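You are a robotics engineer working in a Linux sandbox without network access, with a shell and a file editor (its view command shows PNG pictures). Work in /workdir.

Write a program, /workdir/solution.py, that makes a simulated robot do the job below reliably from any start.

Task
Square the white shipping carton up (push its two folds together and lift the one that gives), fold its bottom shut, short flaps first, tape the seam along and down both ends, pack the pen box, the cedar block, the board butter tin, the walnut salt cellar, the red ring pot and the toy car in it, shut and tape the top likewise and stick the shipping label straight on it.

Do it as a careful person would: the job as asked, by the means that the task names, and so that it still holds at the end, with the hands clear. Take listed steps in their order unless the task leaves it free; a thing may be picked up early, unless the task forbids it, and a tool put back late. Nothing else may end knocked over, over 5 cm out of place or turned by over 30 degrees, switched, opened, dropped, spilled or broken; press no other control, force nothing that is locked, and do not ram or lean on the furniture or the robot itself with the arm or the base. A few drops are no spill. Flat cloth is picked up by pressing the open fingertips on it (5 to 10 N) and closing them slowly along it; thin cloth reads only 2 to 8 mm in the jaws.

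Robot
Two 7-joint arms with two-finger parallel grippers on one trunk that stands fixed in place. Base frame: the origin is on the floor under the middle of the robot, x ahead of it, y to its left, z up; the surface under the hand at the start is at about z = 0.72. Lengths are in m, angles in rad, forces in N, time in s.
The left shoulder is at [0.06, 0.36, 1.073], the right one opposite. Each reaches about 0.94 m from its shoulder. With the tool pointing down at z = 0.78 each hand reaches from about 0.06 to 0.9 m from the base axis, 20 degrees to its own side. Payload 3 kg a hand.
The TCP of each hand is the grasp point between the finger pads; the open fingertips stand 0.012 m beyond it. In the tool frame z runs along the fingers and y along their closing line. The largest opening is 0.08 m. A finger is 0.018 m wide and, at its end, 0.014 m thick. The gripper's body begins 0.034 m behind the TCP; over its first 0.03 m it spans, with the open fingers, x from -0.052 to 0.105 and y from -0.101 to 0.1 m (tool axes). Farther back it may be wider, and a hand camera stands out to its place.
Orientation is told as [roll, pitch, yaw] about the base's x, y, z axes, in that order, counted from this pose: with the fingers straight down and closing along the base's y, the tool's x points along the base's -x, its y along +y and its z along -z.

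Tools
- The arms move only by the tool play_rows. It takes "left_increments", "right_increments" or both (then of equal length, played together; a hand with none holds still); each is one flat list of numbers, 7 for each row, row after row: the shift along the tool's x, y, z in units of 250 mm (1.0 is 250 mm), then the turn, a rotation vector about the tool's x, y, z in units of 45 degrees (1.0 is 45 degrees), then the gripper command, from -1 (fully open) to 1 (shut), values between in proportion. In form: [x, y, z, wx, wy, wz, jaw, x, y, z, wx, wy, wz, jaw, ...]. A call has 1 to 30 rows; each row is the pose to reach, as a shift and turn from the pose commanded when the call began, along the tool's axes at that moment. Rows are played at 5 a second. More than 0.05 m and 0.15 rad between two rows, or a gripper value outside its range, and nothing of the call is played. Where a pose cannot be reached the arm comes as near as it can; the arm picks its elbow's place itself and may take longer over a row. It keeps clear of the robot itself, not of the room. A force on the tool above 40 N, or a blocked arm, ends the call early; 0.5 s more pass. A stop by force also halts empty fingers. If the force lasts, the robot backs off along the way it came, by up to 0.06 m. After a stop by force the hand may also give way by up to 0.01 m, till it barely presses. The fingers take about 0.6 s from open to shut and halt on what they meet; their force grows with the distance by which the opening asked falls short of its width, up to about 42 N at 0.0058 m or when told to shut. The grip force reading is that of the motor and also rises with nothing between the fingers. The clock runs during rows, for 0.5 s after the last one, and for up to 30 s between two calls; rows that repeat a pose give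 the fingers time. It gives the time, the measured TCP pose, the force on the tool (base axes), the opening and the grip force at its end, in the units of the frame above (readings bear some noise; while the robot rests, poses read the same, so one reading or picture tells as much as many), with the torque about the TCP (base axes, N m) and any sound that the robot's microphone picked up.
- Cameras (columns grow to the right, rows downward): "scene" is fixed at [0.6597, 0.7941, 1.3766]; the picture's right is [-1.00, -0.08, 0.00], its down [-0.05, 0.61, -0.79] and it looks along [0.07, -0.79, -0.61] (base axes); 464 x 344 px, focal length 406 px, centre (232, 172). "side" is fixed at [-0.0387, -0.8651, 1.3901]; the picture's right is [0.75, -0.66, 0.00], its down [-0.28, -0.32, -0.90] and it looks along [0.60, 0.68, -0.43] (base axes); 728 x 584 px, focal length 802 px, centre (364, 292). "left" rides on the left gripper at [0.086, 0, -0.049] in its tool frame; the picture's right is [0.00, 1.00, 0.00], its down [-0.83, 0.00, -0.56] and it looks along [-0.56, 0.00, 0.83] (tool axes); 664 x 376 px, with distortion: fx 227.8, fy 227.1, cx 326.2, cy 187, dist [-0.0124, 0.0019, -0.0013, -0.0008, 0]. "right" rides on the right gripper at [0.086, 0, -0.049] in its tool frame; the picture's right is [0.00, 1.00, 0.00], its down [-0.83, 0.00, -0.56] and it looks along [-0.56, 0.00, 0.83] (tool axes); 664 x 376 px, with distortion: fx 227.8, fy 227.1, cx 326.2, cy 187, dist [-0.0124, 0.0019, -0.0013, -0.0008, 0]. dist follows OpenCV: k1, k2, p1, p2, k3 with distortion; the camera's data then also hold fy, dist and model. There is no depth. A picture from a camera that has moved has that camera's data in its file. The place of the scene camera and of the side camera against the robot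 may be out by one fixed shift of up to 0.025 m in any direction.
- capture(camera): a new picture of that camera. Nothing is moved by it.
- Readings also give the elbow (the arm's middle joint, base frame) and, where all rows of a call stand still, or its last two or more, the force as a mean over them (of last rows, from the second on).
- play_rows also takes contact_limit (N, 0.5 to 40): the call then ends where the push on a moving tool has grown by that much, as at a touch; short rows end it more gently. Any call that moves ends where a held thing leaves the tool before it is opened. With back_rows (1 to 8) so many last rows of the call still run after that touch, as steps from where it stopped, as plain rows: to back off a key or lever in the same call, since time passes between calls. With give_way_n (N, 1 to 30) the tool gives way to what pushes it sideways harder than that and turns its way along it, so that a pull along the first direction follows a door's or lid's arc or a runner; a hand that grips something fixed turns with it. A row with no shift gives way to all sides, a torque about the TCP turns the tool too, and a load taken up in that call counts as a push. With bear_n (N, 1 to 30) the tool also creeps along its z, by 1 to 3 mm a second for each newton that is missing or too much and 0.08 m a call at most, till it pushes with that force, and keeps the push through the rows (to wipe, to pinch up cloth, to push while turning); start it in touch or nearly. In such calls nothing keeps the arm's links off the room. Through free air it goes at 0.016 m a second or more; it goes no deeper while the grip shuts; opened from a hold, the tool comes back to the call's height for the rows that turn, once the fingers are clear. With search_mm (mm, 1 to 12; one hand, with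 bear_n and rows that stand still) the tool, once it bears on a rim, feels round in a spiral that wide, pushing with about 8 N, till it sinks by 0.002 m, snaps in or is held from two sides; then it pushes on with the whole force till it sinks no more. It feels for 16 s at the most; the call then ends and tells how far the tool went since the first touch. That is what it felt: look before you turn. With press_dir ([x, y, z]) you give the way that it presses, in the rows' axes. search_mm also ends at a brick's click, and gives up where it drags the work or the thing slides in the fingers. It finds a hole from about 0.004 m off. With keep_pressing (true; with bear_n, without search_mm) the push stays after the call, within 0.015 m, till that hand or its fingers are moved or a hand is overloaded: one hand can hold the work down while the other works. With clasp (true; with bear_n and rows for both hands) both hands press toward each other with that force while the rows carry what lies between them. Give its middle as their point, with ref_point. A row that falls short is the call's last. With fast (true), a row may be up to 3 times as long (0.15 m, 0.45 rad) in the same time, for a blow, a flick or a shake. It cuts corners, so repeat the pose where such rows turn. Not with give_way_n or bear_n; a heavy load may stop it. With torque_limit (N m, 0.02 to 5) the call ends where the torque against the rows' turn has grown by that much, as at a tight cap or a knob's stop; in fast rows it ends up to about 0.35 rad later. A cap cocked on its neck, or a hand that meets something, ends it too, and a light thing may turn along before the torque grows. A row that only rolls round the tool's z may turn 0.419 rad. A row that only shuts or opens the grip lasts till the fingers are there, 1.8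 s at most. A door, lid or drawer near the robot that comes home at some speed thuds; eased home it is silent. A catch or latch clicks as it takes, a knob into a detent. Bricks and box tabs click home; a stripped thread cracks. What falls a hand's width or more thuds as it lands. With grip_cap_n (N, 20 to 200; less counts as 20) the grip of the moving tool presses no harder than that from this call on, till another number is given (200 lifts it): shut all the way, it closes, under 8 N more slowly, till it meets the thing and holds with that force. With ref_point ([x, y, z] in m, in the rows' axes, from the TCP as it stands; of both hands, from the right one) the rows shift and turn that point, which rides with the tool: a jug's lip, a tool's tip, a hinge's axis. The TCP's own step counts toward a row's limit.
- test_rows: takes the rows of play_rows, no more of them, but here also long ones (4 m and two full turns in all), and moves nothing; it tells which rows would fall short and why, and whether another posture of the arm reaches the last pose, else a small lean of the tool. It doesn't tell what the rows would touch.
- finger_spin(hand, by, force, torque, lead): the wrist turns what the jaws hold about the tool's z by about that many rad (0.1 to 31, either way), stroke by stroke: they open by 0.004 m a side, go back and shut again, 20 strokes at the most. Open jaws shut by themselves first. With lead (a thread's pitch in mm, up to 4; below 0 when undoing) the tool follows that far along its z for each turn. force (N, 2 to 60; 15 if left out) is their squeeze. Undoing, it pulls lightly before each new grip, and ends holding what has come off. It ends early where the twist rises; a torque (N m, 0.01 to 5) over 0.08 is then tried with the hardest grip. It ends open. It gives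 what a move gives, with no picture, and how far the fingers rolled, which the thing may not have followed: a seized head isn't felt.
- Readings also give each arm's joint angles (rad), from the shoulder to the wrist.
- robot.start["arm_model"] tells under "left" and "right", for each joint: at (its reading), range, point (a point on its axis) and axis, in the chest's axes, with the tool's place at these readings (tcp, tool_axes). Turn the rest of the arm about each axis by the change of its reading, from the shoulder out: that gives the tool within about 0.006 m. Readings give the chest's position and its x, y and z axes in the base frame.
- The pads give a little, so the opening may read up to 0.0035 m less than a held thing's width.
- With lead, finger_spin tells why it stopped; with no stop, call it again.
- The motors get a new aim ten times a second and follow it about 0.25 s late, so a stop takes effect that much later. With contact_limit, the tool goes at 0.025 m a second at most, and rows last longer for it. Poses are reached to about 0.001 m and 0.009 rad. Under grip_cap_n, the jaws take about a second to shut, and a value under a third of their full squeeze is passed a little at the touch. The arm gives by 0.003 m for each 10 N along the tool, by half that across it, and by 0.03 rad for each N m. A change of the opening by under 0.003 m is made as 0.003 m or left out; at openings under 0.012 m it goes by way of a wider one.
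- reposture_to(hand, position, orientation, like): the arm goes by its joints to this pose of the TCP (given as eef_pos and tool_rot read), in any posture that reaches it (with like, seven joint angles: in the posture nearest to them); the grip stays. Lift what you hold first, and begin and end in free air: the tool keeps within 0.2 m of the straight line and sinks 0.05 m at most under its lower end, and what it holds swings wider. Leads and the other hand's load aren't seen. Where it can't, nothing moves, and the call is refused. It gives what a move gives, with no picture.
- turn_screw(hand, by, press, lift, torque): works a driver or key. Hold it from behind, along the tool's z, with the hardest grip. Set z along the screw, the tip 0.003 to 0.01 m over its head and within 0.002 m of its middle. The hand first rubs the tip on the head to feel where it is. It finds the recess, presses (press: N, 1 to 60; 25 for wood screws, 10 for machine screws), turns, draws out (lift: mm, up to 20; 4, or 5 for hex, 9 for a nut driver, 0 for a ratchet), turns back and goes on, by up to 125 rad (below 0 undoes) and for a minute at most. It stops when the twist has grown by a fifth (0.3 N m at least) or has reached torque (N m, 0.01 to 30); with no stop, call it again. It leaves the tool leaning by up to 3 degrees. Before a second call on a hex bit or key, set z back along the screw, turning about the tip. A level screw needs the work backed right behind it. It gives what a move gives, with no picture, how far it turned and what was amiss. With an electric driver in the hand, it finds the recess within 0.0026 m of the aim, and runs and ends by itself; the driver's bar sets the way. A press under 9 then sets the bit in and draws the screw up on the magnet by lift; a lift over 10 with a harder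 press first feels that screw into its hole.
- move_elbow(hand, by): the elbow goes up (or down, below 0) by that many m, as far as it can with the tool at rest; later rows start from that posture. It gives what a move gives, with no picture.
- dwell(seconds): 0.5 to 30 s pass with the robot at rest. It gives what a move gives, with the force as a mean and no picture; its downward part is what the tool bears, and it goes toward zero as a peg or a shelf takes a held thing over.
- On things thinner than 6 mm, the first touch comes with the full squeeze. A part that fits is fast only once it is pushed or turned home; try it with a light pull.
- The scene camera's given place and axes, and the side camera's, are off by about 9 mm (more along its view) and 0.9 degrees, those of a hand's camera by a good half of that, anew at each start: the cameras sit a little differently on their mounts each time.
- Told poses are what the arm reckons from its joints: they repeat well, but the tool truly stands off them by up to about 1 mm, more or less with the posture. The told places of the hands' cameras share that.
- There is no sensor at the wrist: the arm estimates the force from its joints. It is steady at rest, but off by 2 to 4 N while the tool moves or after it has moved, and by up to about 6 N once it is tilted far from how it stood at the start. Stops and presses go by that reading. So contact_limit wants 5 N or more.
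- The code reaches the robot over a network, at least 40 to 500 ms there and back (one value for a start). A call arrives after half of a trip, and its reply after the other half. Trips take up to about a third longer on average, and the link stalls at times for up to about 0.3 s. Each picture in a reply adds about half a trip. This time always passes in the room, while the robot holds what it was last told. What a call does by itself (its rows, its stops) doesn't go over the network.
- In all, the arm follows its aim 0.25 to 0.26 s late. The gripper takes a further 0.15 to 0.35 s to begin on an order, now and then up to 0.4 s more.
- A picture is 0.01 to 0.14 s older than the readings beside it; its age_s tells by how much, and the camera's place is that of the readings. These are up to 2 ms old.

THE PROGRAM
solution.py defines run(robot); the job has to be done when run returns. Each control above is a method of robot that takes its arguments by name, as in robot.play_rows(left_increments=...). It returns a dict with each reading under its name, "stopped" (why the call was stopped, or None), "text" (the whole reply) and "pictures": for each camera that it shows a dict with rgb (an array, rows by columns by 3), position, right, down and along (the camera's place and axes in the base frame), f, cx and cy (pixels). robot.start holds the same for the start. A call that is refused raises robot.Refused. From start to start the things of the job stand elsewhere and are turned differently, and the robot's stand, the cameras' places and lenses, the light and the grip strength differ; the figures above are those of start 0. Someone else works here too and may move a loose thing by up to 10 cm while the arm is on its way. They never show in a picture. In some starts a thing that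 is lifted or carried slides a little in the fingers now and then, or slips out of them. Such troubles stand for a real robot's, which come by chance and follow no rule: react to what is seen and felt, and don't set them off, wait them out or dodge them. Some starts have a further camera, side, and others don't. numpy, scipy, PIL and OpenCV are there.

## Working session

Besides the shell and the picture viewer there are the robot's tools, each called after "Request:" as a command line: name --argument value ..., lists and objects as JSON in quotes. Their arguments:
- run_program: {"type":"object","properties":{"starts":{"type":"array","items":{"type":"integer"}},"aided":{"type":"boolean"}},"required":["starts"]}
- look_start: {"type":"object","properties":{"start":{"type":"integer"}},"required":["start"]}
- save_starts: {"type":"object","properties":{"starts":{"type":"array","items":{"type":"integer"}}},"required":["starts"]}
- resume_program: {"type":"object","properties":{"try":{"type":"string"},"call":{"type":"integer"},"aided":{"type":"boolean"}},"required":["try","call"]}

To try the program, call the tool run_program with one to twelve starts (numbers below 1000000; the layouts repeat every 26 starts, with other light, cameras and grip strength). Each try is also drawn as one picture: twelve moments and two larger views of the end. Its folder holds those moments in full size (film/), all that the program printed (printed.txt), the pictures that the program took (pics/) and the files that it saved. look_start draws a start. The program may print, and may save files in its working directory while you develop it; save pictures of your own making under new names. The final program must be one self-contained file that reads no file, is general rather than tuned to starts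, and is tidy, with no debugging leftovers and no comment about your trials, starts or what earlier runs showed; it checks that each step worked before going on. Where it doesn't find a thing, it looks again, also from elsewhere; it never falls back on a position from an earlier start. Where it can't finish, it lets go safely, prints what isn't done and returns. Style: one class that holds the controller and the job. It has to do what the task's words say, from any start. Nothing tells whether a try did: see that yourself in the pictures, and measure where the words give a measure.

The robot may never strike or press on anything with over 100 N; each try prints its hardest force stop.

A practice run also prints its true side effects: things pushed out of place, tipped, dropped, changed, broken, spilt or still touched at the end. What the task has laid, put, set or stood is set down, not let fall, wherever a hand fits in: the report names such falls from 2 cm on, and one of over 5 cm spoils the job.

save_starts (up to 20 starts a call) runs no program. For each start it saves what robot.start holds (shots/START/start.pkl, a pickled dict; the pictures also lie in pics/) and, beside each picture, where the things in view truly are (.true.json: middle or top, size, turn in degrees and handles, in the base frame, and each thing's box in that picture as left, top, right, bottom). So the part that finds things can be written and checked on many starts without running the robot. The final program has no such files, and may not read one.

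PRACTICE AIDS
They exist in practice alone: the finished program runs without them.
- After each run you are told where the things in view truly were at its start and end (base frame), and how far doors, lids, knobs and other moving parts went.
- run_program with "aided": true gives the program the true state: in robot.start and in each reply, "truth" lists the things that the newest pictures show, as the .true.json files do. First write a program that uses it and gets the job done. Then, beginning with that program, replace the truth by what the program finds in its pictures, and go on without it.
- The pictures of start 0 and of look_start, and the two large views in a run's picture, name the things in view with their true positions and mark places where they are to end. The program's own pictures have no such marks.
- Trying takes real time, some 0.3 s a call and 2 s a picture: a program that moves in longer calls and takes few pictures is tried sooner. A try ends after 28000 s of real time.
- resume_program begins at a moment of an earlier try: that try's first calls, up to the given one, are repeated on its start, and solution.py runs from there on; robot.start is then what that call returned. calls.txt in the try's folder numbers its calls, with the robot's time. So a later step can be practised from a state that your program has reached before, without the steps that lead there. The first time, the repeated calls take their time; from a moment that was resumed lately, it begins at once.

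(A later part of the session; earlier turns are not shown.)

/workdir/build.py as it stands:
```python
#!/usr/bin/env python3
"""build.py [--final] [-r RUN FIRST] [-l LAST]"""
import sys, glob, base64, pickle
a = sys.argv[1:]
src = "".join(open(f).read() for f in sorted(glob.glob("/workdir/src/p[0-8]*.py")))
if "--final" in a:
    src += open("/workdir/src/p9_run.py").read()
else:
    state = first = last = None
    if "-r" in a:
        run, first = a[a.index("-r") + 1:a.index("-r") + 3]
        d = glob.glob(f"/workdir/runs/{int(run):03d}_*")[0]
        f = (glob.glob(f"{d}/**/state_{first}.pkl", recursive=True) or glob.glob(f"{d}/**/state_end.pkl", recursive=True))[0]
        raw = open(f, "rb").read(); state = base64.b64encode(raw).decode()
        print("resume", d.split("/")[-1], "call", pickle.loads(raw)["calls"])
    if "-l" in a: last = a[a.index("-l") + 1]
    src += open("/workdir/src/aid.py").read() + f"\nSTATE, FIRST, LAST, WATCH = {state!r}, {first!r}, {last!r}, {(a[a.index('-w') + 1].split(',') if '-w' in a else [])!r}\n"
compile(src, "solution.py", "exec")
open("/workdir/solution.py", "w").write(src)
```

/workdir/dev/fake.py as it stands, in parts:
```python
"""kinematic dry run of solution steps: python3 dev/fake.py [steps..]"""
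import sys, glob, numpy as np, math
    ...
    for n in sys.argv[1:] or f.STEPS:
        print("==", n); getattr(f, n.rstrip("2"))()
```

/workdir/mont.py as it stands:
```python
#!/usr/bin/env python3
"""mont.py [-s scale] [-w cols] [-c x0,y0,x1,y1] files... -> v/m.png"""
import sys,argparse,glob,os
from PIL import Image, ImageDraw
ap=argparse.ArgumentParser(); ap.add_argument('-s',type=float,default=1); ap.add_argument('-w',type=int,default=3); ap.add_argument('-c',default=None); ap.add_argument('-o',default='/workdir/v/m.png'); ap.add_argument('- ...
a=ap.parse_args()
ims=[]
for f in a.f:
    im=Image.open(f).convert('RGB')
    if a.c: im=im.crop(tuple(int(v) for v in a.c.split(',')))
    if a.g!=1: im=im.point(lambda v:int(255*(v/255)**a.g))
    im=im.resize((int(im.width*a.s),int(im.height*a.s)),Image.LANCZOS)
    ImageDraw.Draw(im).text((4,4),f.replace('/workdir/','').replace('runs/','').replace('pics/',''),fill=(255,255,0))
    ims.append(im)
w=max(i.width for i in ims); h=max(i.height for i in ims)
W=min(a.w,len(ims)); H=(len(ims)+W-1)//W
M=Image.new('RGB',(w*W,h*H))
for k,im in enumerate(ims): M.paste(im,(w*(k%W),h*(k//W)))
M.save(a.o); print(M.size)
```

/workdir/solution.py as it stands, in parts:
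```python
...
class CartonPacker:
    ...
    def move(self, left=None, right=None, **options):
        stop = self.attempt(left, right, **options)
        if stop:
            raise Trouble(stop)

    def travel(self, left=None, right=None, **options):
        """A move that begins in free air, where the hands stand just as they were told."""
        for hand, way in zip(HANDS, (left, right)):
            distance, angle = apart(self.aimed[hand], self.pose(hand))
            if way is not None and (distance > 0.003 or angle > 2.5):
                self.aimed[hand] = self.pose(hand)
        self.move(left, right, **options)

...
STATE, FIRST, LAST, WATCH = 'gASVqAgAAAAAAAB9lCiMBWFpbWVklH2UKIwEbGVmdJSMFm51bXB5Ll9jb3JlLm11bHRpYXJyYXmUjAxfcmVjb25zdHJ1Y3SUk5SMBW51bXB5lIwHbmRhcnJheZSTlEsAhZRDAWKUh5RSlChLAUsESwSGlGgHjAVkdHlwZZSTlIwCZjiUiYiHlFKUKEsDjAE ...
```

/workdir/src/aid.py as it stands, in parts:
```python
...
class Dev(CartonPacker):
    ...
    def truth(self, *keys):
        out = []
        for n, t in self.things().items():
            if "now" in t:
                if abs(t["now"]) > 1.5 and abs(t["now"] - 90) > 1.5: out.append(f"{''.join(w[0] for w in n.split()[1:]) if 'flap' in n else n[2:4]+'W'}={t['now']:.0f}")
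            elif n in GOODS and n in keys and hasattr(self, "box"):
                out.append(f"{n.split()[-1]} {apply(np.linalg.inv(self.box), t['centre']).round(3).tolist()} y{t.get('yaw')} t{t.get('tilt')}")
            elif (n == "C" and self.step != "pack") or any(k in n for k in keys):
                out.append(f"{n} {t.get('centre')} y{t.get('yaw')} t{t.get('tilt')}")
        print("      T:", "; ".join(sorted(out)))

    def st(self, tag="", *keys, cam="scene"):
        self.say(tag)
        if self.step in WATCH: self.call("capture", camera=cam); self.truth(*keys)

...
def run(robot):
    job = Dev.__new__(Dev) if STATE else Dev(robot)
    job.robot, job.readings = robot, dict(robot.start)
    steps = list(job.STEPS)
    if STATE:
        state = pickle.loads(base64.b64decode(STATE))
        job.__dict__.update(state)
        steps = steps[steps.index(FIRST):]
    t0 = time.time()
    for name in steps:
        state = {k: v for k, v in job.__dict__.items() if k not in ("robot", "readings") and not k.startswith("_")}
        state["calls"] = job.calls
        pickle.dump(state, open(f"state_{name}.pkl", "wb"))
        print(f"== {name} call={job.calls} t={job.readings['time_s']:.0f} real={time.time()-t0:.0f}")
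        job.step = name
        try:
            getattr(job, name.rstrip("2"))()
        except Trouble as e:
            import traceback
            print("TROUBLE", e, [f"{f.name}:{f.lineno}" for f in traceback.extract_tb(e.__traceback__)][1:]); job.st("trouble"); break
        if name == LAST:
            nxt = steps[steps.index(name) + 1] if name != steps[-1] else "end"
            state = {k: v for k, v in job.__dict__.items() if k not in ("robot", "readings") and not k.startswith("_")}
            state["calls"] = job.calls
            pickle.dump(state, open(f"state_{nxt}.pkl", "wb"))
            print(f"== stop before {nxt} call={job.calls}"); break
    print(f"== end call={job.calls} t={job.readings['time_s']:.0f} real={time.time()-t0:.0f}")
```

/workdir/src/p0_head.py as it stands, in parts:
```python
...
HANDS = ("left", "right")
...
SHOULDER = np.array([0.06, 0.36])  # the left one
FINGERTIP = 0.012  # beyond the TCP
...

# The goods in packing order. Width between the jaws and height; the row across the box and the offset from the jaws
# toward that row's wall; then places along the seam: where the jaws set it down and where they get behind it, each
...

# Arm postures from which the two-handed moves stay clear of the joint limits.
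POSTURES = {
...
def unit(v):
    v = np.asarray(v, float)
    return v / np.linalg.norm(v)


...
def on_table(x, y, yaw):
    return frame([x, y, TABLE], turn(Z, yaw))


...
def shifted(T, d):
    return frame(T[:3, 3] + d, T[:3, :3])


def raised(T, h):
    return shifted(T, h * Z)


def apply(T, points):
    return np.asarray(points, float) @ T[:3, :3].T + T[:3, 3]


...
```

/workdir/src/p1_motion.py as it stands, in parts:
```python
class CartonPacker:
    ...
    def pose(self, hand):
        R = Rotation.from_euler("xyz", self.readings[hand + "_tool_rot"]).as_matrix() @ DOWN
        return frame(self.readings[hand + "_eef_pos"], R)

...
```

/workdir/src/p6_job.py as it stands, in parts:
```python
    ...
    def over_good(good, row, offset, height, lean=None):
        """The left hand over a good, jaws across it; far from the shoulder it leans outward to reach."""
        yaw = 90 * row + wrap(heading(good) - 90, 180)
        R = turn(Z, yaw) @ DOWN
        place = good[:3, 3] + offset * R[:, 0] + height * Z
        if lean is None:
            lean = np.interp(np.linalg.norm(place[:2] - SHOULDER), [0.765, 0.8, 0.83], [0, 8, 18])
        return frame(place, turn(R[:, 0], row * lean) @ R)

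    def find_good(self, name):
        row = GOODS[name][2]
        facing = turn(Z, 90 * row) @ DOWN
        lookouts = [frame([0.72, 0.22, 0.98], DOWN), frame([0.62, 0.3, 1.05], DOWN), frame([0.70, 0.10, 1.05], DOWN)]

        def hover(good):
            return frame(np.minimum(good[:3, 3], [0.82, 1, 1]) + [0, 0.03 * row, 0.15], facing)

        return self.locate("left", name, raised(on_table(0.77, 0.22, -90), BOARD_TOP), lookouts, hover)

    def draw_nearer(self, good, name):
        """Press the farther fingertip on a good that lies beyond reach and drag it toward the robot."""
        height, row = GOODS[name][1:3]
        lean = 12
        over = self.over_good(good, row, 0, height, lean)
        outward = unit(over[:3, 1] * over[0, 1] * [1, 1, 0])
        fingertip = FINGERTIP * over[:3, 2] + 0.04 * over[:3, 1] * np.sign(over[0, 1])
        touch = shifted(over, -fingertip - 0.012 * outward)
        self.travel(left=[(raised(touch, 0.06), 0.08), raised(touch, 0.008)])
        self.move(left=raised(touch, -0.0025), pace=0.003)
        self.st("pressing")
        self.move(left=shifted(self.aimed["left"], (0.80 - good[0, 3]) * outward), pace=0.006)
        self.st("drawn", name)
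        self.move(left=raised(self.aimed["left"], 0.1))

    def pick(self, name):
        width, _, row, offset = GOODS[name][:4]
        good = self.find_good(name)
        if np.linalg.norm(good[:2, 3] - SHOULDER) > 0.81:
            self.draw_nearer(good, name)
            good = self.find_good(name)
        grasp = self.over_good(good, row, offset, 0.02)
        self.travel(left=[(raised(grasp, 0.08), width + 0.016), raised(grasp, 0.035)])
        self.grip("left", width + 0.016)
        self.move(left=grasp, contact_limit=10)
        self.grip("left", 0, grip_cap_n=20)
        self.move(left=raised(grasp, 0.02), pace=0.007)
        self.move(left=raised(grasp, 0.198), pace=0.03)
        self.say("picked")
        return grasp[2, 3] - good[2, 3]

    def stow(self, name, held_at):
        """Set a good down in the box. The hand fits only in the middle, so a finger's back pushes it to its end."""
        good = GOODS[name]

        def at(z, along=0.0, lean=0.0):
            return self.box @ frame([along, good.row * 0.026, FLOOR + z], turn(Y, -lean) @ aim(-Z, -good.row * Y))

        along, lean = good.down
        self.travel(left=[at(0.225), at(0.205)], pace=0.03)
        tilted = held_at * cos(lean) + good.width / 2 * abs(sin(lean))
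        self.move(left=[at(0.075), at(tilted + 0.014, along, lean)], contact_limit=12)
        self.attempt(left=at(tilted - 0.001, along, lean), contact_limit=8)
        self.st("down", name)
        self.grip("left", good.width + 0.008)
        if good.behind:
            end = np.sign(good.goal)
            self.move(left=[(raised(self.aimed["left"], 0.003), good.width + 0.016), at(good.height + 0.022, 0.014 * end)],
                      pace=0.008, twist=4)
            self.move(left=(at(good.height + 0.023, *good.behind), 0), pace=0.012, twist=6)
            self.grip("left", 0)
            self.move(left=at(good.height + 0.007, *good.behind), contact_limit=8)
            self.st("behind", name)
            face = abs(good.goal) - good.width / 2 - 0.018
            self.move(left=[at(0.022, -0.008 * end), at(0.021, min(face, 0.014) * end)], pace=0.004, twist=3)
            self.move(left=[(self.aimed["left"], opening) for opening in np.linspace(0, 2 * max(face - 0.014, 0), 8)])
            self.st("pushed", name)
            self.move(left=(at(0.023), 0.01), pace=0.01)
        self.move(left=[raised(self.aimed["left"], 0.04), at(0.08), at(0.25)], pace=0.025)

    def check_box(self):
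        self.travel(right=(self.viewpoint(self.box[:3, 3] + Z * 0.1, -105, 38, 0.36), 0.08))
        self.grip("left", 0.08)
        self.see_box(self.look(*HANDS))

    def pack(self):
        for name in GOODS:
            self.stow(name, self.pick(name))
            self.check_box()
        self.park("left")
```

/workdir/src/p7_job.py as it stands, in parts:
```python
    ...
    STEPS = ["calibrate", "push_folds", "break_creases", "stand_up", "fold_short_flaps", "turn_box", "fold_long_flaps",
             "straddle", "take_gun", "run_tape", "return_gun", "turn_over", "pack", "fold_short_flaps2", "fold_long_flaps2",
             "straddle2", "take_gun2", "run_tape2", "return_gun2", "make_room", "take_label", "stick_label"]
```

```bash
cd /workdir; head -24 runs/050_start1/printed.txt | cut -c1-200; ls runs/050_start1/pics | tail -22 | tr '\n' ' '; cd runs/050_start1/pics; python3 /workdir/mont.py -w 2 $(ls *left.png | tail -5 | head -4)
```

```text
== pack call=172 t=355 real=0
   spot toy car 0.93 [0.6823 0.2261] -86.7 ([0.683, 0.227], -86.0)
[184 373s] picked | l [0.682,0.221,0.952] e0.8 F[0,0,1] g0.0260
[187 384s] down | l [0.646,-0.047,0.751] e0.6 F[0,1,2] g0.0260
      T: car [-0.029, 0.032, 0.028] y-101.0 t14
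[193 391s] behind | l [0.688,-0.056,0.767] e0.6 F[0,2,2] g0.0000
      T: car [-0.029, 0.032, 0.024] y-101.0 t8
[196 397s] pushed | l [0.659,-0.051,0.749] e0.9 F[0,1,1] g0.0800
      T: car [-0.088, 0.034, 0.025] y-102.0 t1; rtf=-2
   fit [ 0.6652 -0.0778] [-10.6, 90.1, 1.1, 0.4, 1.1, 0.7] 0.84
   true [ 0.6655 -0.0775] -11 [0.4, 0.0, 0.7, 0.3]
   spot red ring pot 0.93 [0.7581 0.2762] -90.0 ([0.758, 0.276], -90.0)
[216 425s] picked | l [0.757,0.278,0.952] e0.9 F[-1,3,0] g0.0409
[219 438s] down | l [0.634,-0.099,0.751] e0.4 F[0,2,2] g0.0409
      T: pot [-0.029, -0.028, 0.028] y-101.0 t14
[225 445s] behind | l [0.676,-0.106,0.767] e0.2 F[-1,2,4] g0.0000
      T: pot [-0.029, -0.028, 0.024] y-101.0 t9
[228 451s] pushed | l [0.647,-0.101,0.752] e3.0 F[1,0,6] g0.0756
      T: pot [-0.088, -0.028, 0.025] y-101.0 t0
   fit [ 0.6656 -0.0774] [-10.6, 90.1, 0.9, 0.2, 1.2, 1.0] 0.87
   true [ 0.6655 -0.0775] -11 [0.4, 0.0, 0.7, 0.3]
   spot board butter tin 0.8 [0.8427 0.274 ] -90.0 ([0.843, 0.273], -90.0)
[248 479s] picked | l [0.842,0.27,0.953] e0.5 F[-1,1,0] g0.0536
   STOP 251 stopped in row 1 (left hand): the force on the tool changed by as much as was asked; the commanded pose now lies on the row's line 
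366_scene.json 366_scene.png 369_scene.json 369_scene.png 375_left.json 375_left.png 376_right.json 376_right.png 379_left.json 379_left.png 382_left.json 382_left.png 385_scene.json 385_scene.png 387_scene.json 387_scene.png 391_left.json 391_left.png 394_left.json 394_left.png 397_scene.json 397_scene.png (1328, 752)
```

View /workdir/v/m.png

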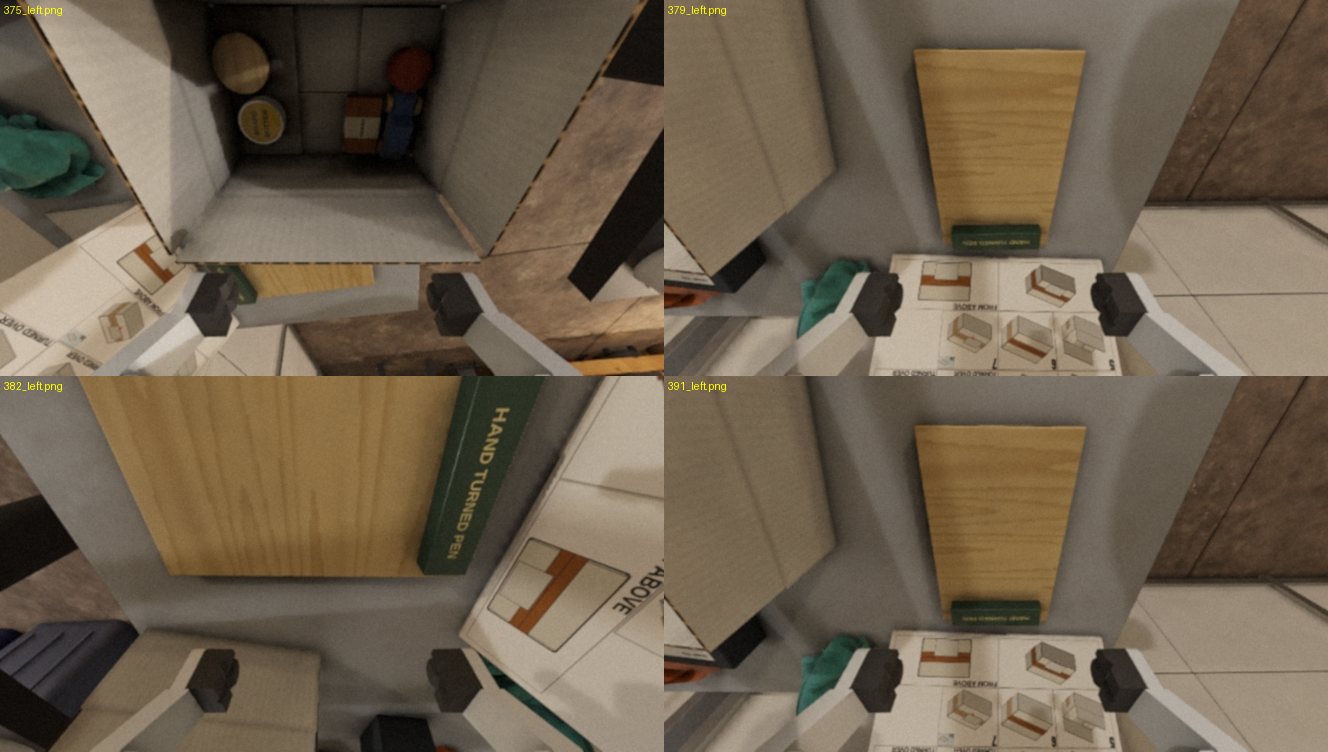

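```bash
cd /workdir; sed -n 24,28p runs/050_start1/printed.txt | cut -c1-200; ls runs/050_start1/pics/*scene.png | xargs -n1 basename | tr '\n' ' '; cd runs/050_start1/pics; python3 /workdir/mont.py -w 2 -s 2.2 -c 80,0,400,230 $(ls *scene.png | sed -n '8p;11p')
```

```text
   STOP 251 stopped in row 1 (left hand): the force on the tool changed by as much as was asked; the commanded pose now lies on the row's line 
[251 491s] down | l [0.692,-0.057,0.763] e0.0 F[-2,1,1] g0.0536
      T: tin [0.023, 0.029, 0.035] y-101.0 t1
[257 498s] behind | l [0.639,-0.045,0.759] e2.6 F[-1,2,2] g0.0000
      T: tin [0.02, 0.028, 0.019] y-101.0 t5
228_scene.png 234_scene.png 237_scene.png 261_scene.png 267_scene.png 270_scene.png 294_scene.png 300_scene.png 303_scene.png 327_scene.png 333_scene.png 336_scene.png 360_scene.png 366_scene.png 369_scene.png 385_scene.png 387_scene.png 397_scene.png (1408, 506)
```

View /workdir/v/m.png

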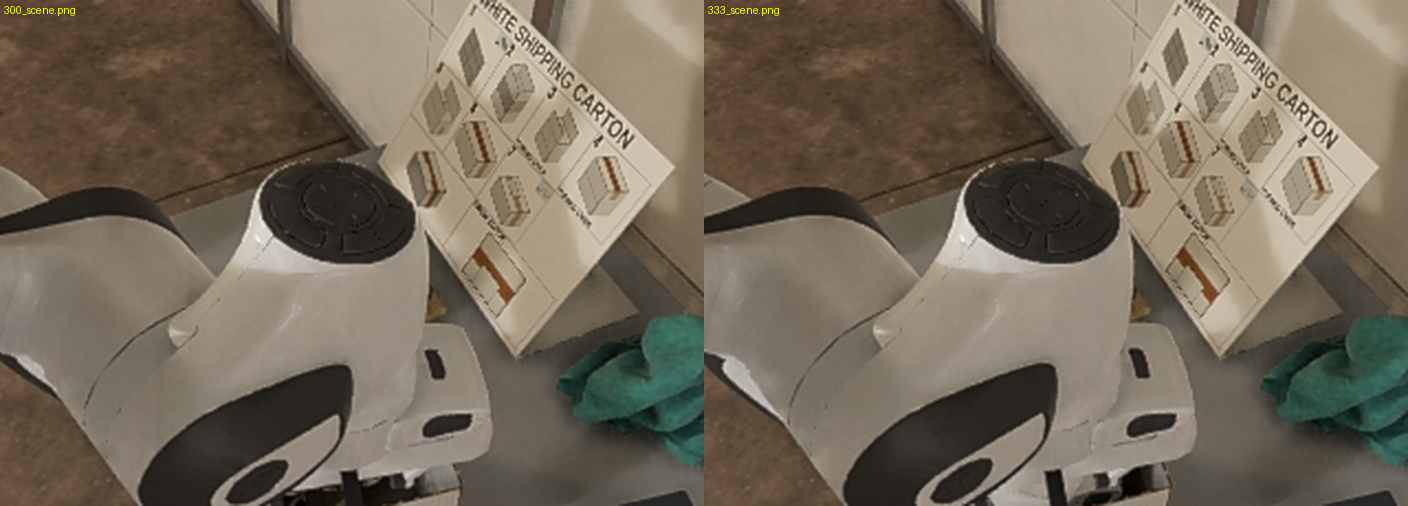

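```bash
cd /workdir; python3 - <<'E'
p='src/p0_head.py'; s=open(p).read()
a=s.index('# The goods in packing order'); b=s.index('# Arm postures from which')
s=s[:a]+'''# The goods in packing order. Width between the jaws, height and height of the grasp; the row across the box and the
# offset from the jaws toward that row's wall; then places along the seam: where the jaws set it down and where they
# get behind it, each with the hand's lean, and where it is pushed to.
Good = namedtuple("Good", "width height grasp row offset down behind goal")
GOODS = {
    "toy car": Good(0.041, 0.032, 0.02, 1, 0.006, (-0.027, -14), (0.016, -2), -0.094),
    "red ring pot": Good(0.042, 0.032, 0.022, -1, 0.002, (-0.027, -14), (0.016, -2), -0.092),
    "board butter tin": Good(0.054, 0.026, 0.025, 1, 0.004, (0.019, 1), (-0.03, -16), 0.089),
    "walnut salt cellar": Good(0.055, 0.035, 0.03, -1, 0.004, (0.019, 2), (-0.03, -16), 0.088),
    "cedar block": Good(0.042, 0.022, 0.02, 1, 0.008, (-0.022, -7), (0.018, 0), -0.048),
    "pen box": Good(0.04, 0.024, 0.023, -1, -0.026, (0.008, -2), None, 0.008),
}

'''+s[b:]
open(p,'w').write(s)
p='src/p6_job.py'; s=open(p).read()
s=s.replace("[0.765, 0.8, 0.83], [0, 8, 18]","[0.778, 0.81, 0.835], [0, 8, 16]")
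s=s.replace("row = GOODS[name][2]","row = GOODS[name].row")
s=s.replace("width, _, row, offset = GOODS[name][:4]","width, _, height, row, offset = GOODS[name][:5]").replace("self.over_good(good, row, offset, 0.02)","self.over_good(good, row, offset, height)")
s=s.replace("raised(grasp, 0.198)","raised(grasp, 0.218 - height)")
s=s.replace('''            self.move(left=[at(0.022, -0.008 * end), at(0.021, min(face, 0.014) * end)], pace=0.004, twist=3)
''','''            self.move(left=[at(0.025, -0.008 * end, -4), at(0.024, min(face, 0.014) * end, 1.5 * end - 3.5)],
                      pace=0.004, twist=3)
''').replace("self.move(left=(at(0.023), 0.01), pace=0.01)","self.move(left=(at(0.028, 0, -2), 0.01), pace=0.01)")
a=s.index('    def draw_nearer'); b=s.index('    def pick(')
s=s[:a]+'''    def draw_nearer(self, good, name):
        """Press the farther fingertip on a good that lies beyond reach and drag it toward the robot."""
        height, row = GOODS[name].height, GOODS[name].row
        over = self.over_good(good, row, 0.03 * row, height, 13)
        outward = unit(over[:3, 1] * over[0, 1] * [1, 1, 0])
        touch = shifted(over, -FINGERTIP * over[:3, 2] - 0.04 * over[:3, 1] * np.sign(over[0, 1]))
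        touch = shifted(touch, outward * min(0.005, 0.833 - np.linalg.norm(touch[:2, 3] - SHOULDER)))
        self.travel(left=[(raised(touch, 0.06), 0.08), raised(touch, 0.008)])
        self.move(left=raised(touch, -0.001), pace=0.003)
        self.st("pressing", name)
        for k in range(3):
            self.move(left=shifted(self.aimed["left"], -0.008 * outward), pace=0.002)
            self.st("drawn", name)
        self.move(left=shifted(self.aimed["left"], (0.824 - good[0, 3]) * outward), pace=0.006)
        self.st("drawn", name)
        self.move(left=raised(self.aimed["left"], 0.1))

'''+s[b:]
a=s.index('    def pack(self)')
s=s[:a]+'''    def pack(self, name):
        self.stow(name, self.pick(name))
        self.check_box()

'''
open(p,'w').write(s)
p='src/p7_job.py'; s=open(p).read()
s=s.replace('"turn_over", "pack", ','"turn_over", *["pack-" + n.split()[-1] for n in GOODS], ')
open(p,'w').write(s)
s=open('src/aid.py').read()
s=s.replace('getattr(job, name.rstrip("2"))()','getattr(job, name.split("-")[0].rstrip("2"))(*[n for n in GOODS if name.endswith("-" + n.split()[-1])])')
s=s.replace("job.step = name","job.step = name.split('-')[0]")
s=s.replace("        steps = steps[steps.index(FIRST):]\n","        steps = steps[steps.index(FIRST):]\n        exec(CODE, globals(), dict(job=job))\n")
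s=s.replace('''out.append(f"{n.split()[-1]} {apply(np.linalg.inv(self.box), t['centre']).round(3).tolist()}''','''out.append(f"{n.split()[-1]} {(apply(np.linalg.inv(self.box), t['centre']) if t['centre'][1] < .05 else np.array(t['centre'])).round(3).tolist()}''')
open('src/aid.py','w').write(s)
s=open('build.py').read()
s=s.replace('''        f = (glob.glob(f"{d}/**/state_{first}.pkl", recursive=True)''','''        src_state = a[a.index("-s") + 1] if "-s" in a else first
        f = (glob.glob(f"{d}/**/state_{src_state}.pkl", recursive=True)''')
s=s.replace('compile(src, "solution.py"','''    src += f"CODE = {(a[a.index('-c') + 1] if '-c' in a else '')!r}\\n"
compile(src, "solution.py"''')
open('build.py','w').write(s)
s=open('dev/fake.py').read()
s=s.replace('getattr(f, n.rstrip("2"))()','getattr(f, n.split("-")[0].rstrip("2"))(*[g for g in GOODS if n.endswith("-" + g.split()[-1])])')
open('dev/fake.py','w').write(s)
E
python3 dev/fake.py 2>&1 | cut -c1-170 | grep -B1 -v '^==' ; sed -n '327,342p' runs/050_start1/calls.txt | tr '\n' ';'
```

```text
== turn_box
tight right [ 0.68  0.16 -0.19  1.92  0.03  1.06  2.04] ['turn_box:753']
tight right [ 0.76  0.18 -0.28  1.95  0.06  1.02  2.03] ['turn_box:754']
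327 614.3 s play_rows;328 615.1 s play_rows;329 616.8 s play_rows;330 617.6 s play_rows;331 617.8 s capture;332 618.0 s capture;333 622.0 s play_rows;334 622.9 s play_rows;335 623.0 s capture;336 626.2 s play_rows;337 627.1 s play_rows;338 627.2 s capture;339 629.0 s play_rows;340 630.6 s play_rows;341 630.7 s capture;342 635.6 s play_rows;
```

```bash
cd /workdir; python3 - <<'E'
p='src/p6_job.py'; s=open(p).read()
s=s.replace("row = GOODS[name].row\n        facing","row, offset = GOODS[name].row, GOODS[name].offset\n        facing").replace("[0, 0.03 * row, 0.15]","[0, (0.025 + offset) * row, 0.15]")
open(p,'w').write(s)
E
python3 build.py -r 50 pack-box -s pack -w pack,take_label,stick_label -c "job.calls=332; job.box=on_table(.668,-.0802,-12.2); job.aimed={h:job.pose(h) for h in HANDS}"
```

```text
resume 050_start1 call 172
```

Request:
resume_program --try "050_start1" --call 332 --aided true

```text
start 1: the program ran to its end; ended at 628 s after 8 calls; force stops 1, the hardest at 53 N; side effects: wj cellar is still touched; wj cellar was dropped, not set down; walnut salt cellar was let fall 10 cm into its place; picture: runs/051_start1/film.png
truly, at the start (base frame, m): white shipping carton middle [0.728, -0.021, 0.722], turned -104.0 degrees; pen box middle [0.925, 0.225, 0.747], turned -89.0 degrees; white shipping carton inside top [0.685, -0.01, 0.808], turned -104.0 degrees; cedar block middle [0.758, 0.182, 0.746], turned -93.0 degrees; board butter tin middle [0.843, 0.273, 0.748], turned -90.0 degrees; walnut salt cellar middle [0.843, 0.179, 0.753], turned -90.0 degrees; red ring pot middle [0.758, 0.276, 0.752], turned -90.0 degrees; toy car middle [0.683, 0.227, 0.752], turned -86.0 degrees; shipping label middle [0.926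, -0.286, 0.795], turned -102.0 degrees; white shipping carton back bottom flap middle [0.596, -0.162, 0.732], turned to 0.0 degrees (shut 90.0, open 0.0); white shipping carton right bottom flap middle [0.591, -0.197, 0.725], turned to -0.0 degrees (shut 90.0, open 0.0); white shipping carton back wall middle [0.687, -0.185, 0.732], turned to 178.0 degrees (shut 90.0, open 0.0); white shipping carton front bottom flap middle [0.637, 0.002, 0.722], turned to 0.0 degrees (shut 90.0, open 0.0); white shipping carton right wall middle [0.678, -0.22, 0.725], turned to 2.0 degrees (shut 90.0, open 0.0); white shipping carton left bottom flap middle [0.65, 0.036, 0.729], turned to 0.0 degrees (shut 90.0, open 0.0); order board middle [0.803, 0.226, 0.727], turned -90.0 degrees
truly, at the end (base frame, m): white shipping carton middle [0.648, -0.172, 0.772], turned 169.0 degrees; pen box middle [0.925, 0.225, 0.747], turned -89.0 degrees; white shipping carton inside top [0.665, -0.087, 0.728], turned 169.0 degrees; cedar block middle [0.632, -0.032, 0.738], turned -109.0 degrees; board butter tin middle [0.753, -0.081, 0.74], turned -115.0 degrees; walnut salt cellar middle [0.829, 0.18, 0.753], turned -91.0 degrees; red ring pot middle [0.575, -0.097, 0.745], turned -102.0 degrees; toy car middle [0.586, -0.034, 0.744], turned -106.0 degrees; shipping label middle [0.926, -0.286, 0.795], turned -102.0 degrees; order board middle [0.803, 0.226, 0.727], turned -90.0 degrees; white shipping carton front top flap middle [0.648, -0.173, 0.866], turned to -1.4 degrees (shut 90.0, open 0.0); carton leaflet middle [1.103, 0.227, 0.853], turned -93.0 degrees; white shipping carton right top flap middle [0.546, -0.063, 0.862], turned to 0.9 degrees (shut 90.0, open 0.0); white shipping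 carton left top flap middle [0.784, -0.11, 0.862], turned to -0.0 degrees (shut 90.0, open 0.0); white shipping carton back wall middle [0.681, -0.001, 0.772], turned to 90.3 degrees (shut 90.0, open 0.0); white shipping carton back top flap middle [0.681, -0.001, 0.866], turned to -0.1 degrees (shut 90.0, open 0.0)
truly, parts that move: white shipping carton back bottom flap turns from 90 (shut) to 0 (open) degrees: 0 at the start, 0 to 90.1 on the way, 90.1 at the end; white shipping carton right bottom flap turns from 90 (shut) to 0 (open) degrees: -0 at the start, -0 to 89.9 on the way, 89.8 at the end; white shipping carton back wall turns from 90 (shut) to 0 (open) degrees: 178 at the start, 90.2 to 178 on the way, 90.3 at the end; white shipping carton front bottom flap turns from 90 (shut) to 0 (open) degrees: 0 at the start, 0 to 90.2 on the way, 90.1 at the end; white shipping carton right wall turns from 90 (shut) to 0 (open) degrees: 2 at the start, 2 to 89.8 on the way, 89.7 at the end; white shipping carton left bottom flap turns from 90 (shut) to 0 (open) degrees: 0 at the start, 0 to 89.9 on the way, 89.8 at the end; white shipping carton front top flap turns from 90 (shut) to 0 (open) degrees: 0.9 at the start, -1.5 to 0.9 on the way, -1.4 at the end; white shipping carton back top flap turns from 90 (shut) to 0 (open) degrees: 0.7 at the start, -0.1 to 0.7 on the way, -0.1 at the end
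== pack-box call=332 t=618 real=0
   spot pen box 0.84 [0.9252 0.2245] -89.2 ([0.925, 0.225], -89.0)
   STOP 339 stopped in row 5 (left hand): the force on the tool passed its limit at 53 N (the readings are from after the stop); the commanded 
TROUBLE stopped in row 5 (left hand): the force on the tool passed its limit at 53 N (the readings are from after the stop); the commanded pose is now the measured one ['pack:981', 'pick:933', 'draw_nearer:919', 'travel:244', 'move:236']
[339 628s] trouble | l [0.876,0.193,0.796] e0.0 F[-3,2,4] g0.0800
      T: 
== end call=340 t=628 real=9
```

```bash
cd /workdir; ls runs/051_start1 runs/051_start1/film; ls runs/051_start1/pics | wc -l; sed -n '268,292p' runs/051_start1/calls.txt | tr '\n' ';'; echo; sed -n '268,292p' runs/050_start1/calls.txt | tr '\n' ';'; echo; for n in 172 200 230 250 260 332; do sed -n "${n}p" runs/050_start1/calls.txt; sed -n "${n}p" runs/051_start1/calls.txt; done | tr '\n' ';'
```

```text
runs/051_start1:
calls.txt
film
film.png
pics
printed.txt
solution.py
state_pack-box.pkl
view_335_left.pkl
view_338_left.pkl

runs/051_start1/film:
00_355s.png
01_376s.png
02_397s.png
03_418s.png
04_441s.png
05_464s.png
06_517s.png
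07_544s.png
08_575s.png
09_608s.png
10_628s.png
11_628s.png
8
268 512.7 s capture;269 516.7 s play_rows;270 517.5 s play_rows;271 517.7 s capture;272 520.9 s play_rows;273 521.8 s play_rows;274 521.9 s capture;275 523.4 s play_rows;276 524.5 s play_rows;277 526.5 s play_rows;278 528.8 s play_rows;279 530.0 s play_rows;280 531.9 s play_rows;281 535.2 s play_rows;282 542.8 s play_rows;283 544.0 s play_rows;284 544.2 s capture;285 546.1 s play_rows;286 547.5 s play_rows;287 549.0 s play_rows;288 550.0 s play_rows;289 551.3 s play_rows;290 551.5 s capture;291 555.0 s play_rows;292 557.7 s play_rows;
268 513.1 s capture;269 517.1 s play_rows;270 518.0 s play_rows;271 518.1 s capture;272 521.4 s play_rows;273 522.2 s play_rows;274 522.3 s capture;275 523.9 s play_rows;276 524.9 s play_rows;277 527.0 s play_rows;278 529.2 s play_rows;279 530.5 s play_rows;280 532.3 s play_rows;281 535.5 s play_rows;282 543.1 s play_rows;283 544.5 s play_rows;284 544.7 s capture;285 546.0 s play_rows;286 547.4 s play_rows;287 549.1 s play_rows;288 550.2 s play_rows;289 551.5 s play_rows;290 551.6 s capture;291 555.1 s play_rows;292 559.0 s play_rows;
172 354.9 s capture;172 354.9 s capture;200 402.8 s play_rows;200 402.8 s play_rows;230 452.3 s play_rows;230 451.7 s play_rows;250 490.0 s play_rows;250 489.6 s play_rows;260 504.4 s play_rows;260 503.9 s play_rows;332 618.0 s capture;332 617.9 s capture;
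```

View /workdir/runs/051_start1/film.png

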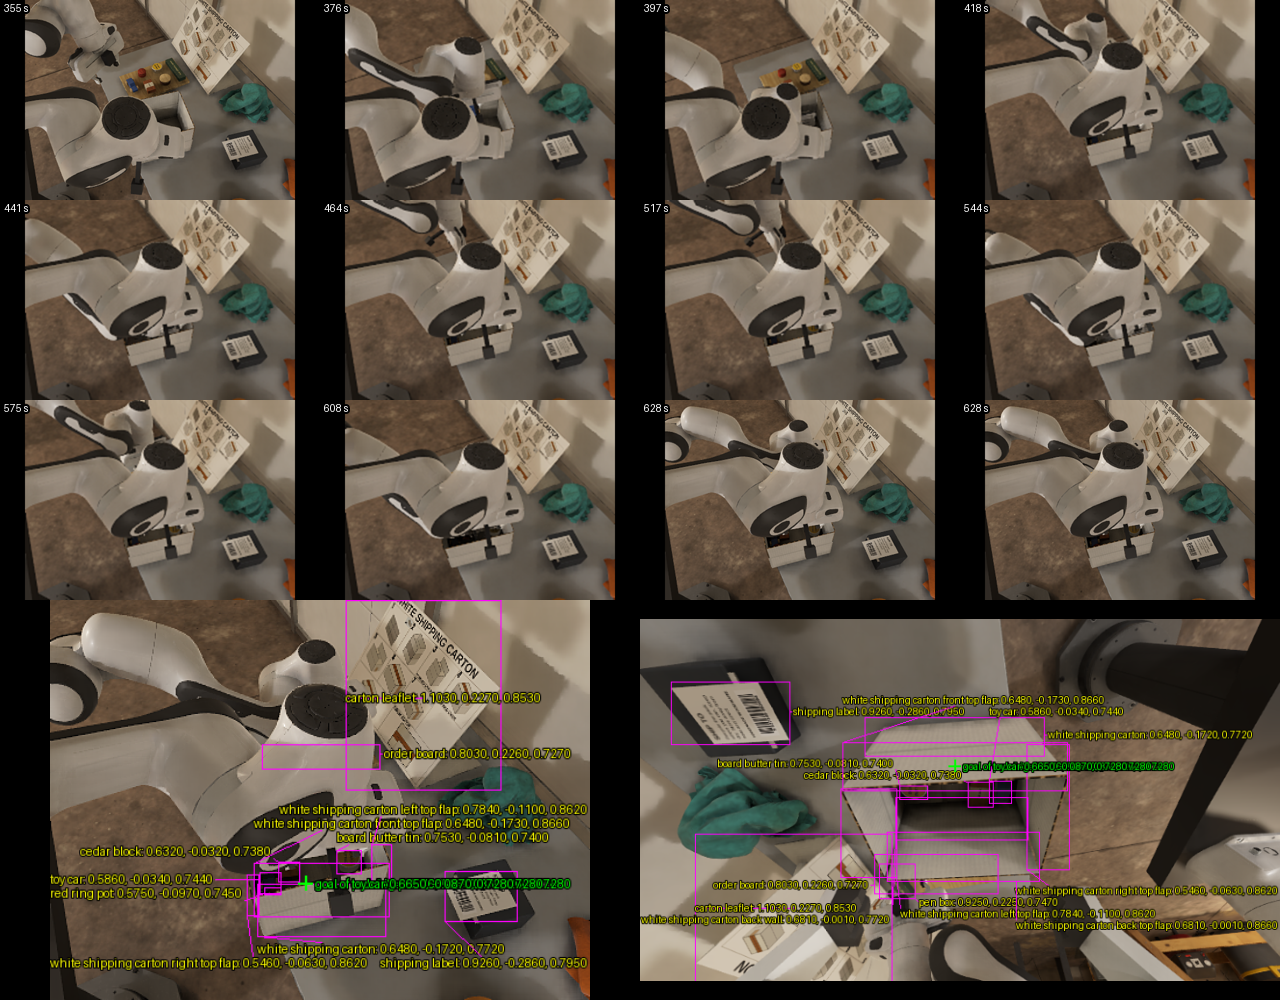

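```bash
cd /workdir; python3 - <<'E'
p='src/p6_job.py'; s=open(p).read()
s=s.replace('''        self.travel(left=[(raised(touch, 0.06), 0.08), raised(touch, 0.008)])
''','''        self.travel(left=(raised(touch, 0.05), 0.08))
        self.move(left=raised(touch, 0.008), contact_limit=10)
''')
open(p,'w').write(s)
E
python3 build.py -r 45 pack-car -s pack -w pack,take_label,stick_label
```

```text
resume 045_start1 call 172
```

Request:
resume_program --try "045_start1" --call 172 --aided true

```text
start 1: the program ran to its end; ended at 654 s after 188 calls; force stops 0; side effects: none; picture: runs/052_start1/film.png
truly, at the start (base frame, m): white shipping carton middle [0.728, -0.021, 0.722], turned -104.0 degrees; pen box middle [0.925, 0.225, 0.747], turned -89.0 degrees; white shipping carton inside top [0.685, -0.01, 0.808], turned -104.0 degrees; cedar block middle [0.758, 0.182, 0.746], turned -93.0 degrees; board butter tin middle [0.843, 0.273, 0.748], turned -90.0 degrees; walnut salt cellar middle [0.843, 0.179, 0.753], turned -90.0 degrees; red ring pot middle [0.758, 0.276, 0.752], turned -90.0 degrees; toy car middle [0.683, 0.227, 0.752], turned -86.0 degrees; shipping label middle [0.926, -0.286, 0.795], turned -102.0 degrees; white shipping carton back bottom flap middle [0.596, -0.162, 0.732], turned to 0.0 degrees (shut 90.0, open 0.0); white shipping carton right bottom flap middle [0.591, -0.197, 0.725], turned to -0.0 degrees (shut 90.0, open 0.0); white shipping carton back wall middle [0.687, -0.185, 0.732], turned to 178.0 degrees (shut 90.0, open 0.0); white shipping carton front bottom flap middle [0.637, 0.002, 0.722], turned to 0.0 degrees (shut 90.0, open 0.0); white shipping carton right wall middle [0.678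, -0.22, 0.725], turned to 2.0 degrees (shut 90.0, open 0.0); white shipping carton left bottom flap middle [0.65, 0.036, 0.729], turned to 0.0 degrees (shut 90.0, open 0.0); order board middle [0.803, 0.226, 0.727], turned -90.0 degrees
truly, at the end (base frame, m): white shipping carton middle [0.657, -0.165, 0.772], turned 169.0 degrees; pen box middle [0.923, 0.224, 0.747], turned -90.0 degrees; cedar block middle [0.635, -0.036, 0.738], turned -103.0 degrees; board butter tin middle [0.764, -0.066, 0.74], turned -103.0 degrees; walnut salt cellar middle [0.745, -0.126, 0.746], turned -106.0 degrees; toy car middle [0.594, -0.029, 0.744], turned -103.0 degrees; shipping label middle [0.926, -0.286, 0.795], turned -102.0 degrees; order board middle [0.803, 0.226, 0.727], turned -90.0 degrees; white shipping carton front top flap middle [0.657, -0.165, 0.866], turned to 0.1 degrees (shut 90.0, open 0.0); carton leaflet middle [1.103, 0.227, 0.853], turned -93.0 degrees; white shipping carton right top flap middle [0.553, -0.057, 0.862], turned to -0.0 degrees (shut 90.0, open 0.0); white shipping carton left top flap middle [0.794, -0.102, 0.862], turned to -1.5 degrees (shut 90.0, open 0.0); white shipping carton back top flap middle [0.689, 0.005, 0.866], turned to 0.7 degrees (shut 90.0, open 0.0); white shipping carton back wall middle [0.689, 0.006, 0.772], turned to 90.3 degrees (shut 90.0, open 0.0); white shipping carton left wall middle [0.792, -0.102, 0.772], turned to 89.7 degrees (shut 90.0, open 0.0); white shipping carton right wall middle [0.553, -0.056, 0.772], turned to 89.7 degrees (shut 90.0, open 0.0)
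truly, parts that move: white shipping carton back bottom flap turns from 90 (shut) to 0 (open) degrees: 0 at the start, 0 to 90.2 on the way, 90 at the end; white shipping carton right bottom flap turns from 90 (shut) to 0 (open) degrees: -0 at the start, -0 to 89.9 on the way, 89.7 at the end; white shipping carton back wall turns from 90 (shut) to 0 (open) degrees: 178 at the start, 90.3 to 178 on the way, 90.3 at the end; white shipping carton front bottom flap turns from 90 (shut) to 0 (open) degrees: 0 at the start, 0 to 90.2 on the way, 90 at the end; white shipping carton right wall turns from 90 (shut) to 0 (open) degrees: 2 at the start, 2 to 89.7 on the way, 89.7 at the end; white shipping carton left bottom flap turns from 90 (shut) to 0 (open) degrees: 0 at the start, 0 to 89.9 on the way, 89.7 at the end; white shipping carton front top flap turns from 90 (shut) to 0 (open) degrees: 0.9 at the start, 0.1 to 0.9 on the way, 0.1 at the end; white shipping carton back top flap turns from 90 (shut) to 0 (open) degrees: 0.7 at the start, 0.7 to 0.7 on the way, 0.7 at the end
0.4, -1.2, 0.7, -0.0]
== pack-cellar call=268 t=513 real=144
   spot walnut salt cellar 0.82 [0.8413 0.1795] -90.0 ([0.843, 0.179], -90.0)
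[280 534s] picked | l [0.84,0.184,0.955] e2.2 F[-1,0,1] g0.0539
[283 546s] down | l [0.685,-0.108,0.759] e2.1 F[-2,2,6] g0.0539
      T: cellar [0.019, -0.03, 0.027] y-102.0 t3
[289 553s] behind | l [0.636,-0.099,0.77] e0.2 F[-1,0,3] g0.0000
      T: cellar [0.016, -0.031, 0.024] y-103.0 t5
[292 559s] pushed | l [0.681,-0.109,0.756] e5.2 F[-2,1,7] g0.0567
      T: cellar [0.087, -0.032, 0.026] y-104.0 t0
   fit [ 0.6719 -0.0796] [-10.9, 90.1, 1.0, -1.3, 1.4, 0.8] 0.85
   true [ 0.672  -0.0795] -11 [0.4, -1.2, 0.7, -0.0]
== pack-block call=300 t=568 real=199
   spot cedar block 0.59 [0.7572 0.1817] -93.2 ([0.758, 0.182], -93.0)
[312 587s] picked | l [0.756,0.174,0.953] e1.2 F[0,2,0] g0.0415
[315 599s] down | l [0.655,-0.049,0.748] e0.7 F[0,2,2] g0.0415
      T: block [-0.024, 0.035, 0.019] y-101.0 t7
[321 605s] behind | l [0.695,-0.058,0.757] e0.5 F[0,0,3] g0.0000
      T: block [-0.023, 0.035, 0.017] y-101.0 t6
[324 610s] pushed | l [0.669,-0.052,0.751] e0.8 F[1,1,0] g0.0000
      T: block [-0.044, 0.036, 0.018] y-103.0 t0
   fit [ 0.6722 -0.0801] [-10.9, 90.2, 1.1, -1.1, 1.1, 0.4] 0.79
   true [ 0.673  -0.0795] -11 [0.1, -1.5, 0.7, -0.0]
== pack-box call=332 t=618 real=252
   spot pen box 0.85 [0.9245 0.2245] -89.2 ([0.925, 0.225], -89.0)
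[341 632s] pressing | l [0.876,0.195,0.762] e1.7 F[0,2,2] g0.0800
      T: box [0.925, 0.225, 0.747] y-89.0 t0
[343 634s] drawn | l [0.869,0.194,0.762] e1.8 F[-2,2,1] g0.0800
      T: box [0.924, 0.224, 0.747] y-90.0 t0
[345 636s] drawn | l [0.86,0.194,0.762] e1.5 F[0,2,0] g0.0800
      T: box [0.923, 0.224, 0.747] y-90.0 t0
[347 638s] drawn | l [0.852,0.194,0.762] e1.3 F[0,2,1] g0.0800
      T: box [0.923, 0.224, 0.747] y-90.0 t0
[349 642s] drawn | l [0.752,0.193,0.761] e0.8 F[0,2,0] g0.0800
      T: box [0.923, 0.224, 0.747] y-90.0 t0
   spot pen box 0.85 [0.923  0.2237] -90.0 ([0.923, 0.224], -90.0)
   STOP 358 the left hand fell short by 0.068 m and 4 degrees {'left': [0.126, 1.389, 0.25, 0.433, -0.302, 1.138, -1.319]}
   TEST left hand would fall short: row 1 (row 1: the arm is stretched; short by 0.066 m and 0.07 rad; no clear posture reaches the last pose from here)
TROUBLE the left hand fell short by 0.068 m and 4 degrees ['pack:982', 'pick:937', 'travel:244', 'move:236']
[359 654s] trouble | l [0.891,0.207,0.853] e0.0 F[0,3,1] g0.0561
      T: 
== end call=360 t=654 real=284
```

```bash
cd /workdir; head -27 runs/052_start1/printed.txt | cut -c1-150 | grep -v -e fit -e true -e picked -e spot; python3 - <<'E'
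p='src/p6_job.py'; s=open(p).read()
s=s.replace('''            self.move(left=[at(0.025, -0.008 * end, -4), at(0.024, min(face, 0.014) * end, 1.5 * end - 3.5)],
                      pace=0.004, twist=3)
''','''            low = max(0.024, good.height - 0.003)
            self.move(left=[at(low, -0.008 * end, -4), at(low, min(face, 0.014) * end, 1.5 * end - 3.5)],
                      pace=0.004, twist=3)
''').replace("self.move(left=(at(0.028, 0, -2), 0.01), pace=0.01)","self.move(left=(at(low + 0.004, 0, -2), 0.01), pace=0.01)")
s=s.replace("self.over_good(good, row, 0.03 * row, height, 13)","self.over_good(good, row, -0.02 * row, height, 13)")
s=s.replace('''        self.move(left=raised(touch, -0.001), pace=0.003)
''','''        self.move(left=raised(touch, -0.0045), pace=0.003)
''')
open(p,'w').write(s)
p='src/p0_head.py'; s=open(p).read()
s=s.replace("0.023, -1, -0.026, (0.008, -2)","0.026, -1, -0.026, (0.008, -4)")
open(p,'w').write(s)
E
python3 build.py -r 52 pack-box -w pack,take_label,stick_label
```

```text
== pack-car call=172 t=355 real=0
[187 384s] down | l [0.647,-0.048,0.751] e0.7 F[0,1,1] g0.0260
      T: car [-0.028, 0.033, 0.028] y-102.0 t14
[193 392s] behind | l [0.689,-0.056,0.767] e0.3 F[0,2,2] g0.0000
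      T: car [-0.028, 0.033, 0.024] y-102.0 t9
[196 397s] pushed | l [0.659,-0.049,0.752] e0.8 F[1,0,0] g0.0800
      T: car [-0.084, 0.034, 0.024] y-104.0 t0
== pack-pot call=204 t=406 real=49
[219 438s] down | l [0.638,-0.1,0.753] e0.3 F[0,2,0] g0.0406
      T: pot [-0.029, -0.028, 0.028] y-101.0 t14
[225 445s] behind | l [0.68,-0.107,0.767] e0.6 F[0,2,2] g0.0000
      T: pot [-0.029, -0.028, 0.024] y-101.0 t9
[228 451s] pushed | l [0.651,-0.102,0.752] e0.3 F[0,1,1] g0.0781
      T: pot [-0.091, -0.029, 0.025] y-101.0 t0
== pack-tin call=236 t=459 real=96
   STOP 251 stopped in row 1 (left hand): the force on the tool changed by as much as was asked; the commanded pose now lies on the row's line 
[251 492s] down | l [0.693,-0.057,0.753] e0.0 F[-1,1,2] g0.0533
resume 052_start1 call 332
```

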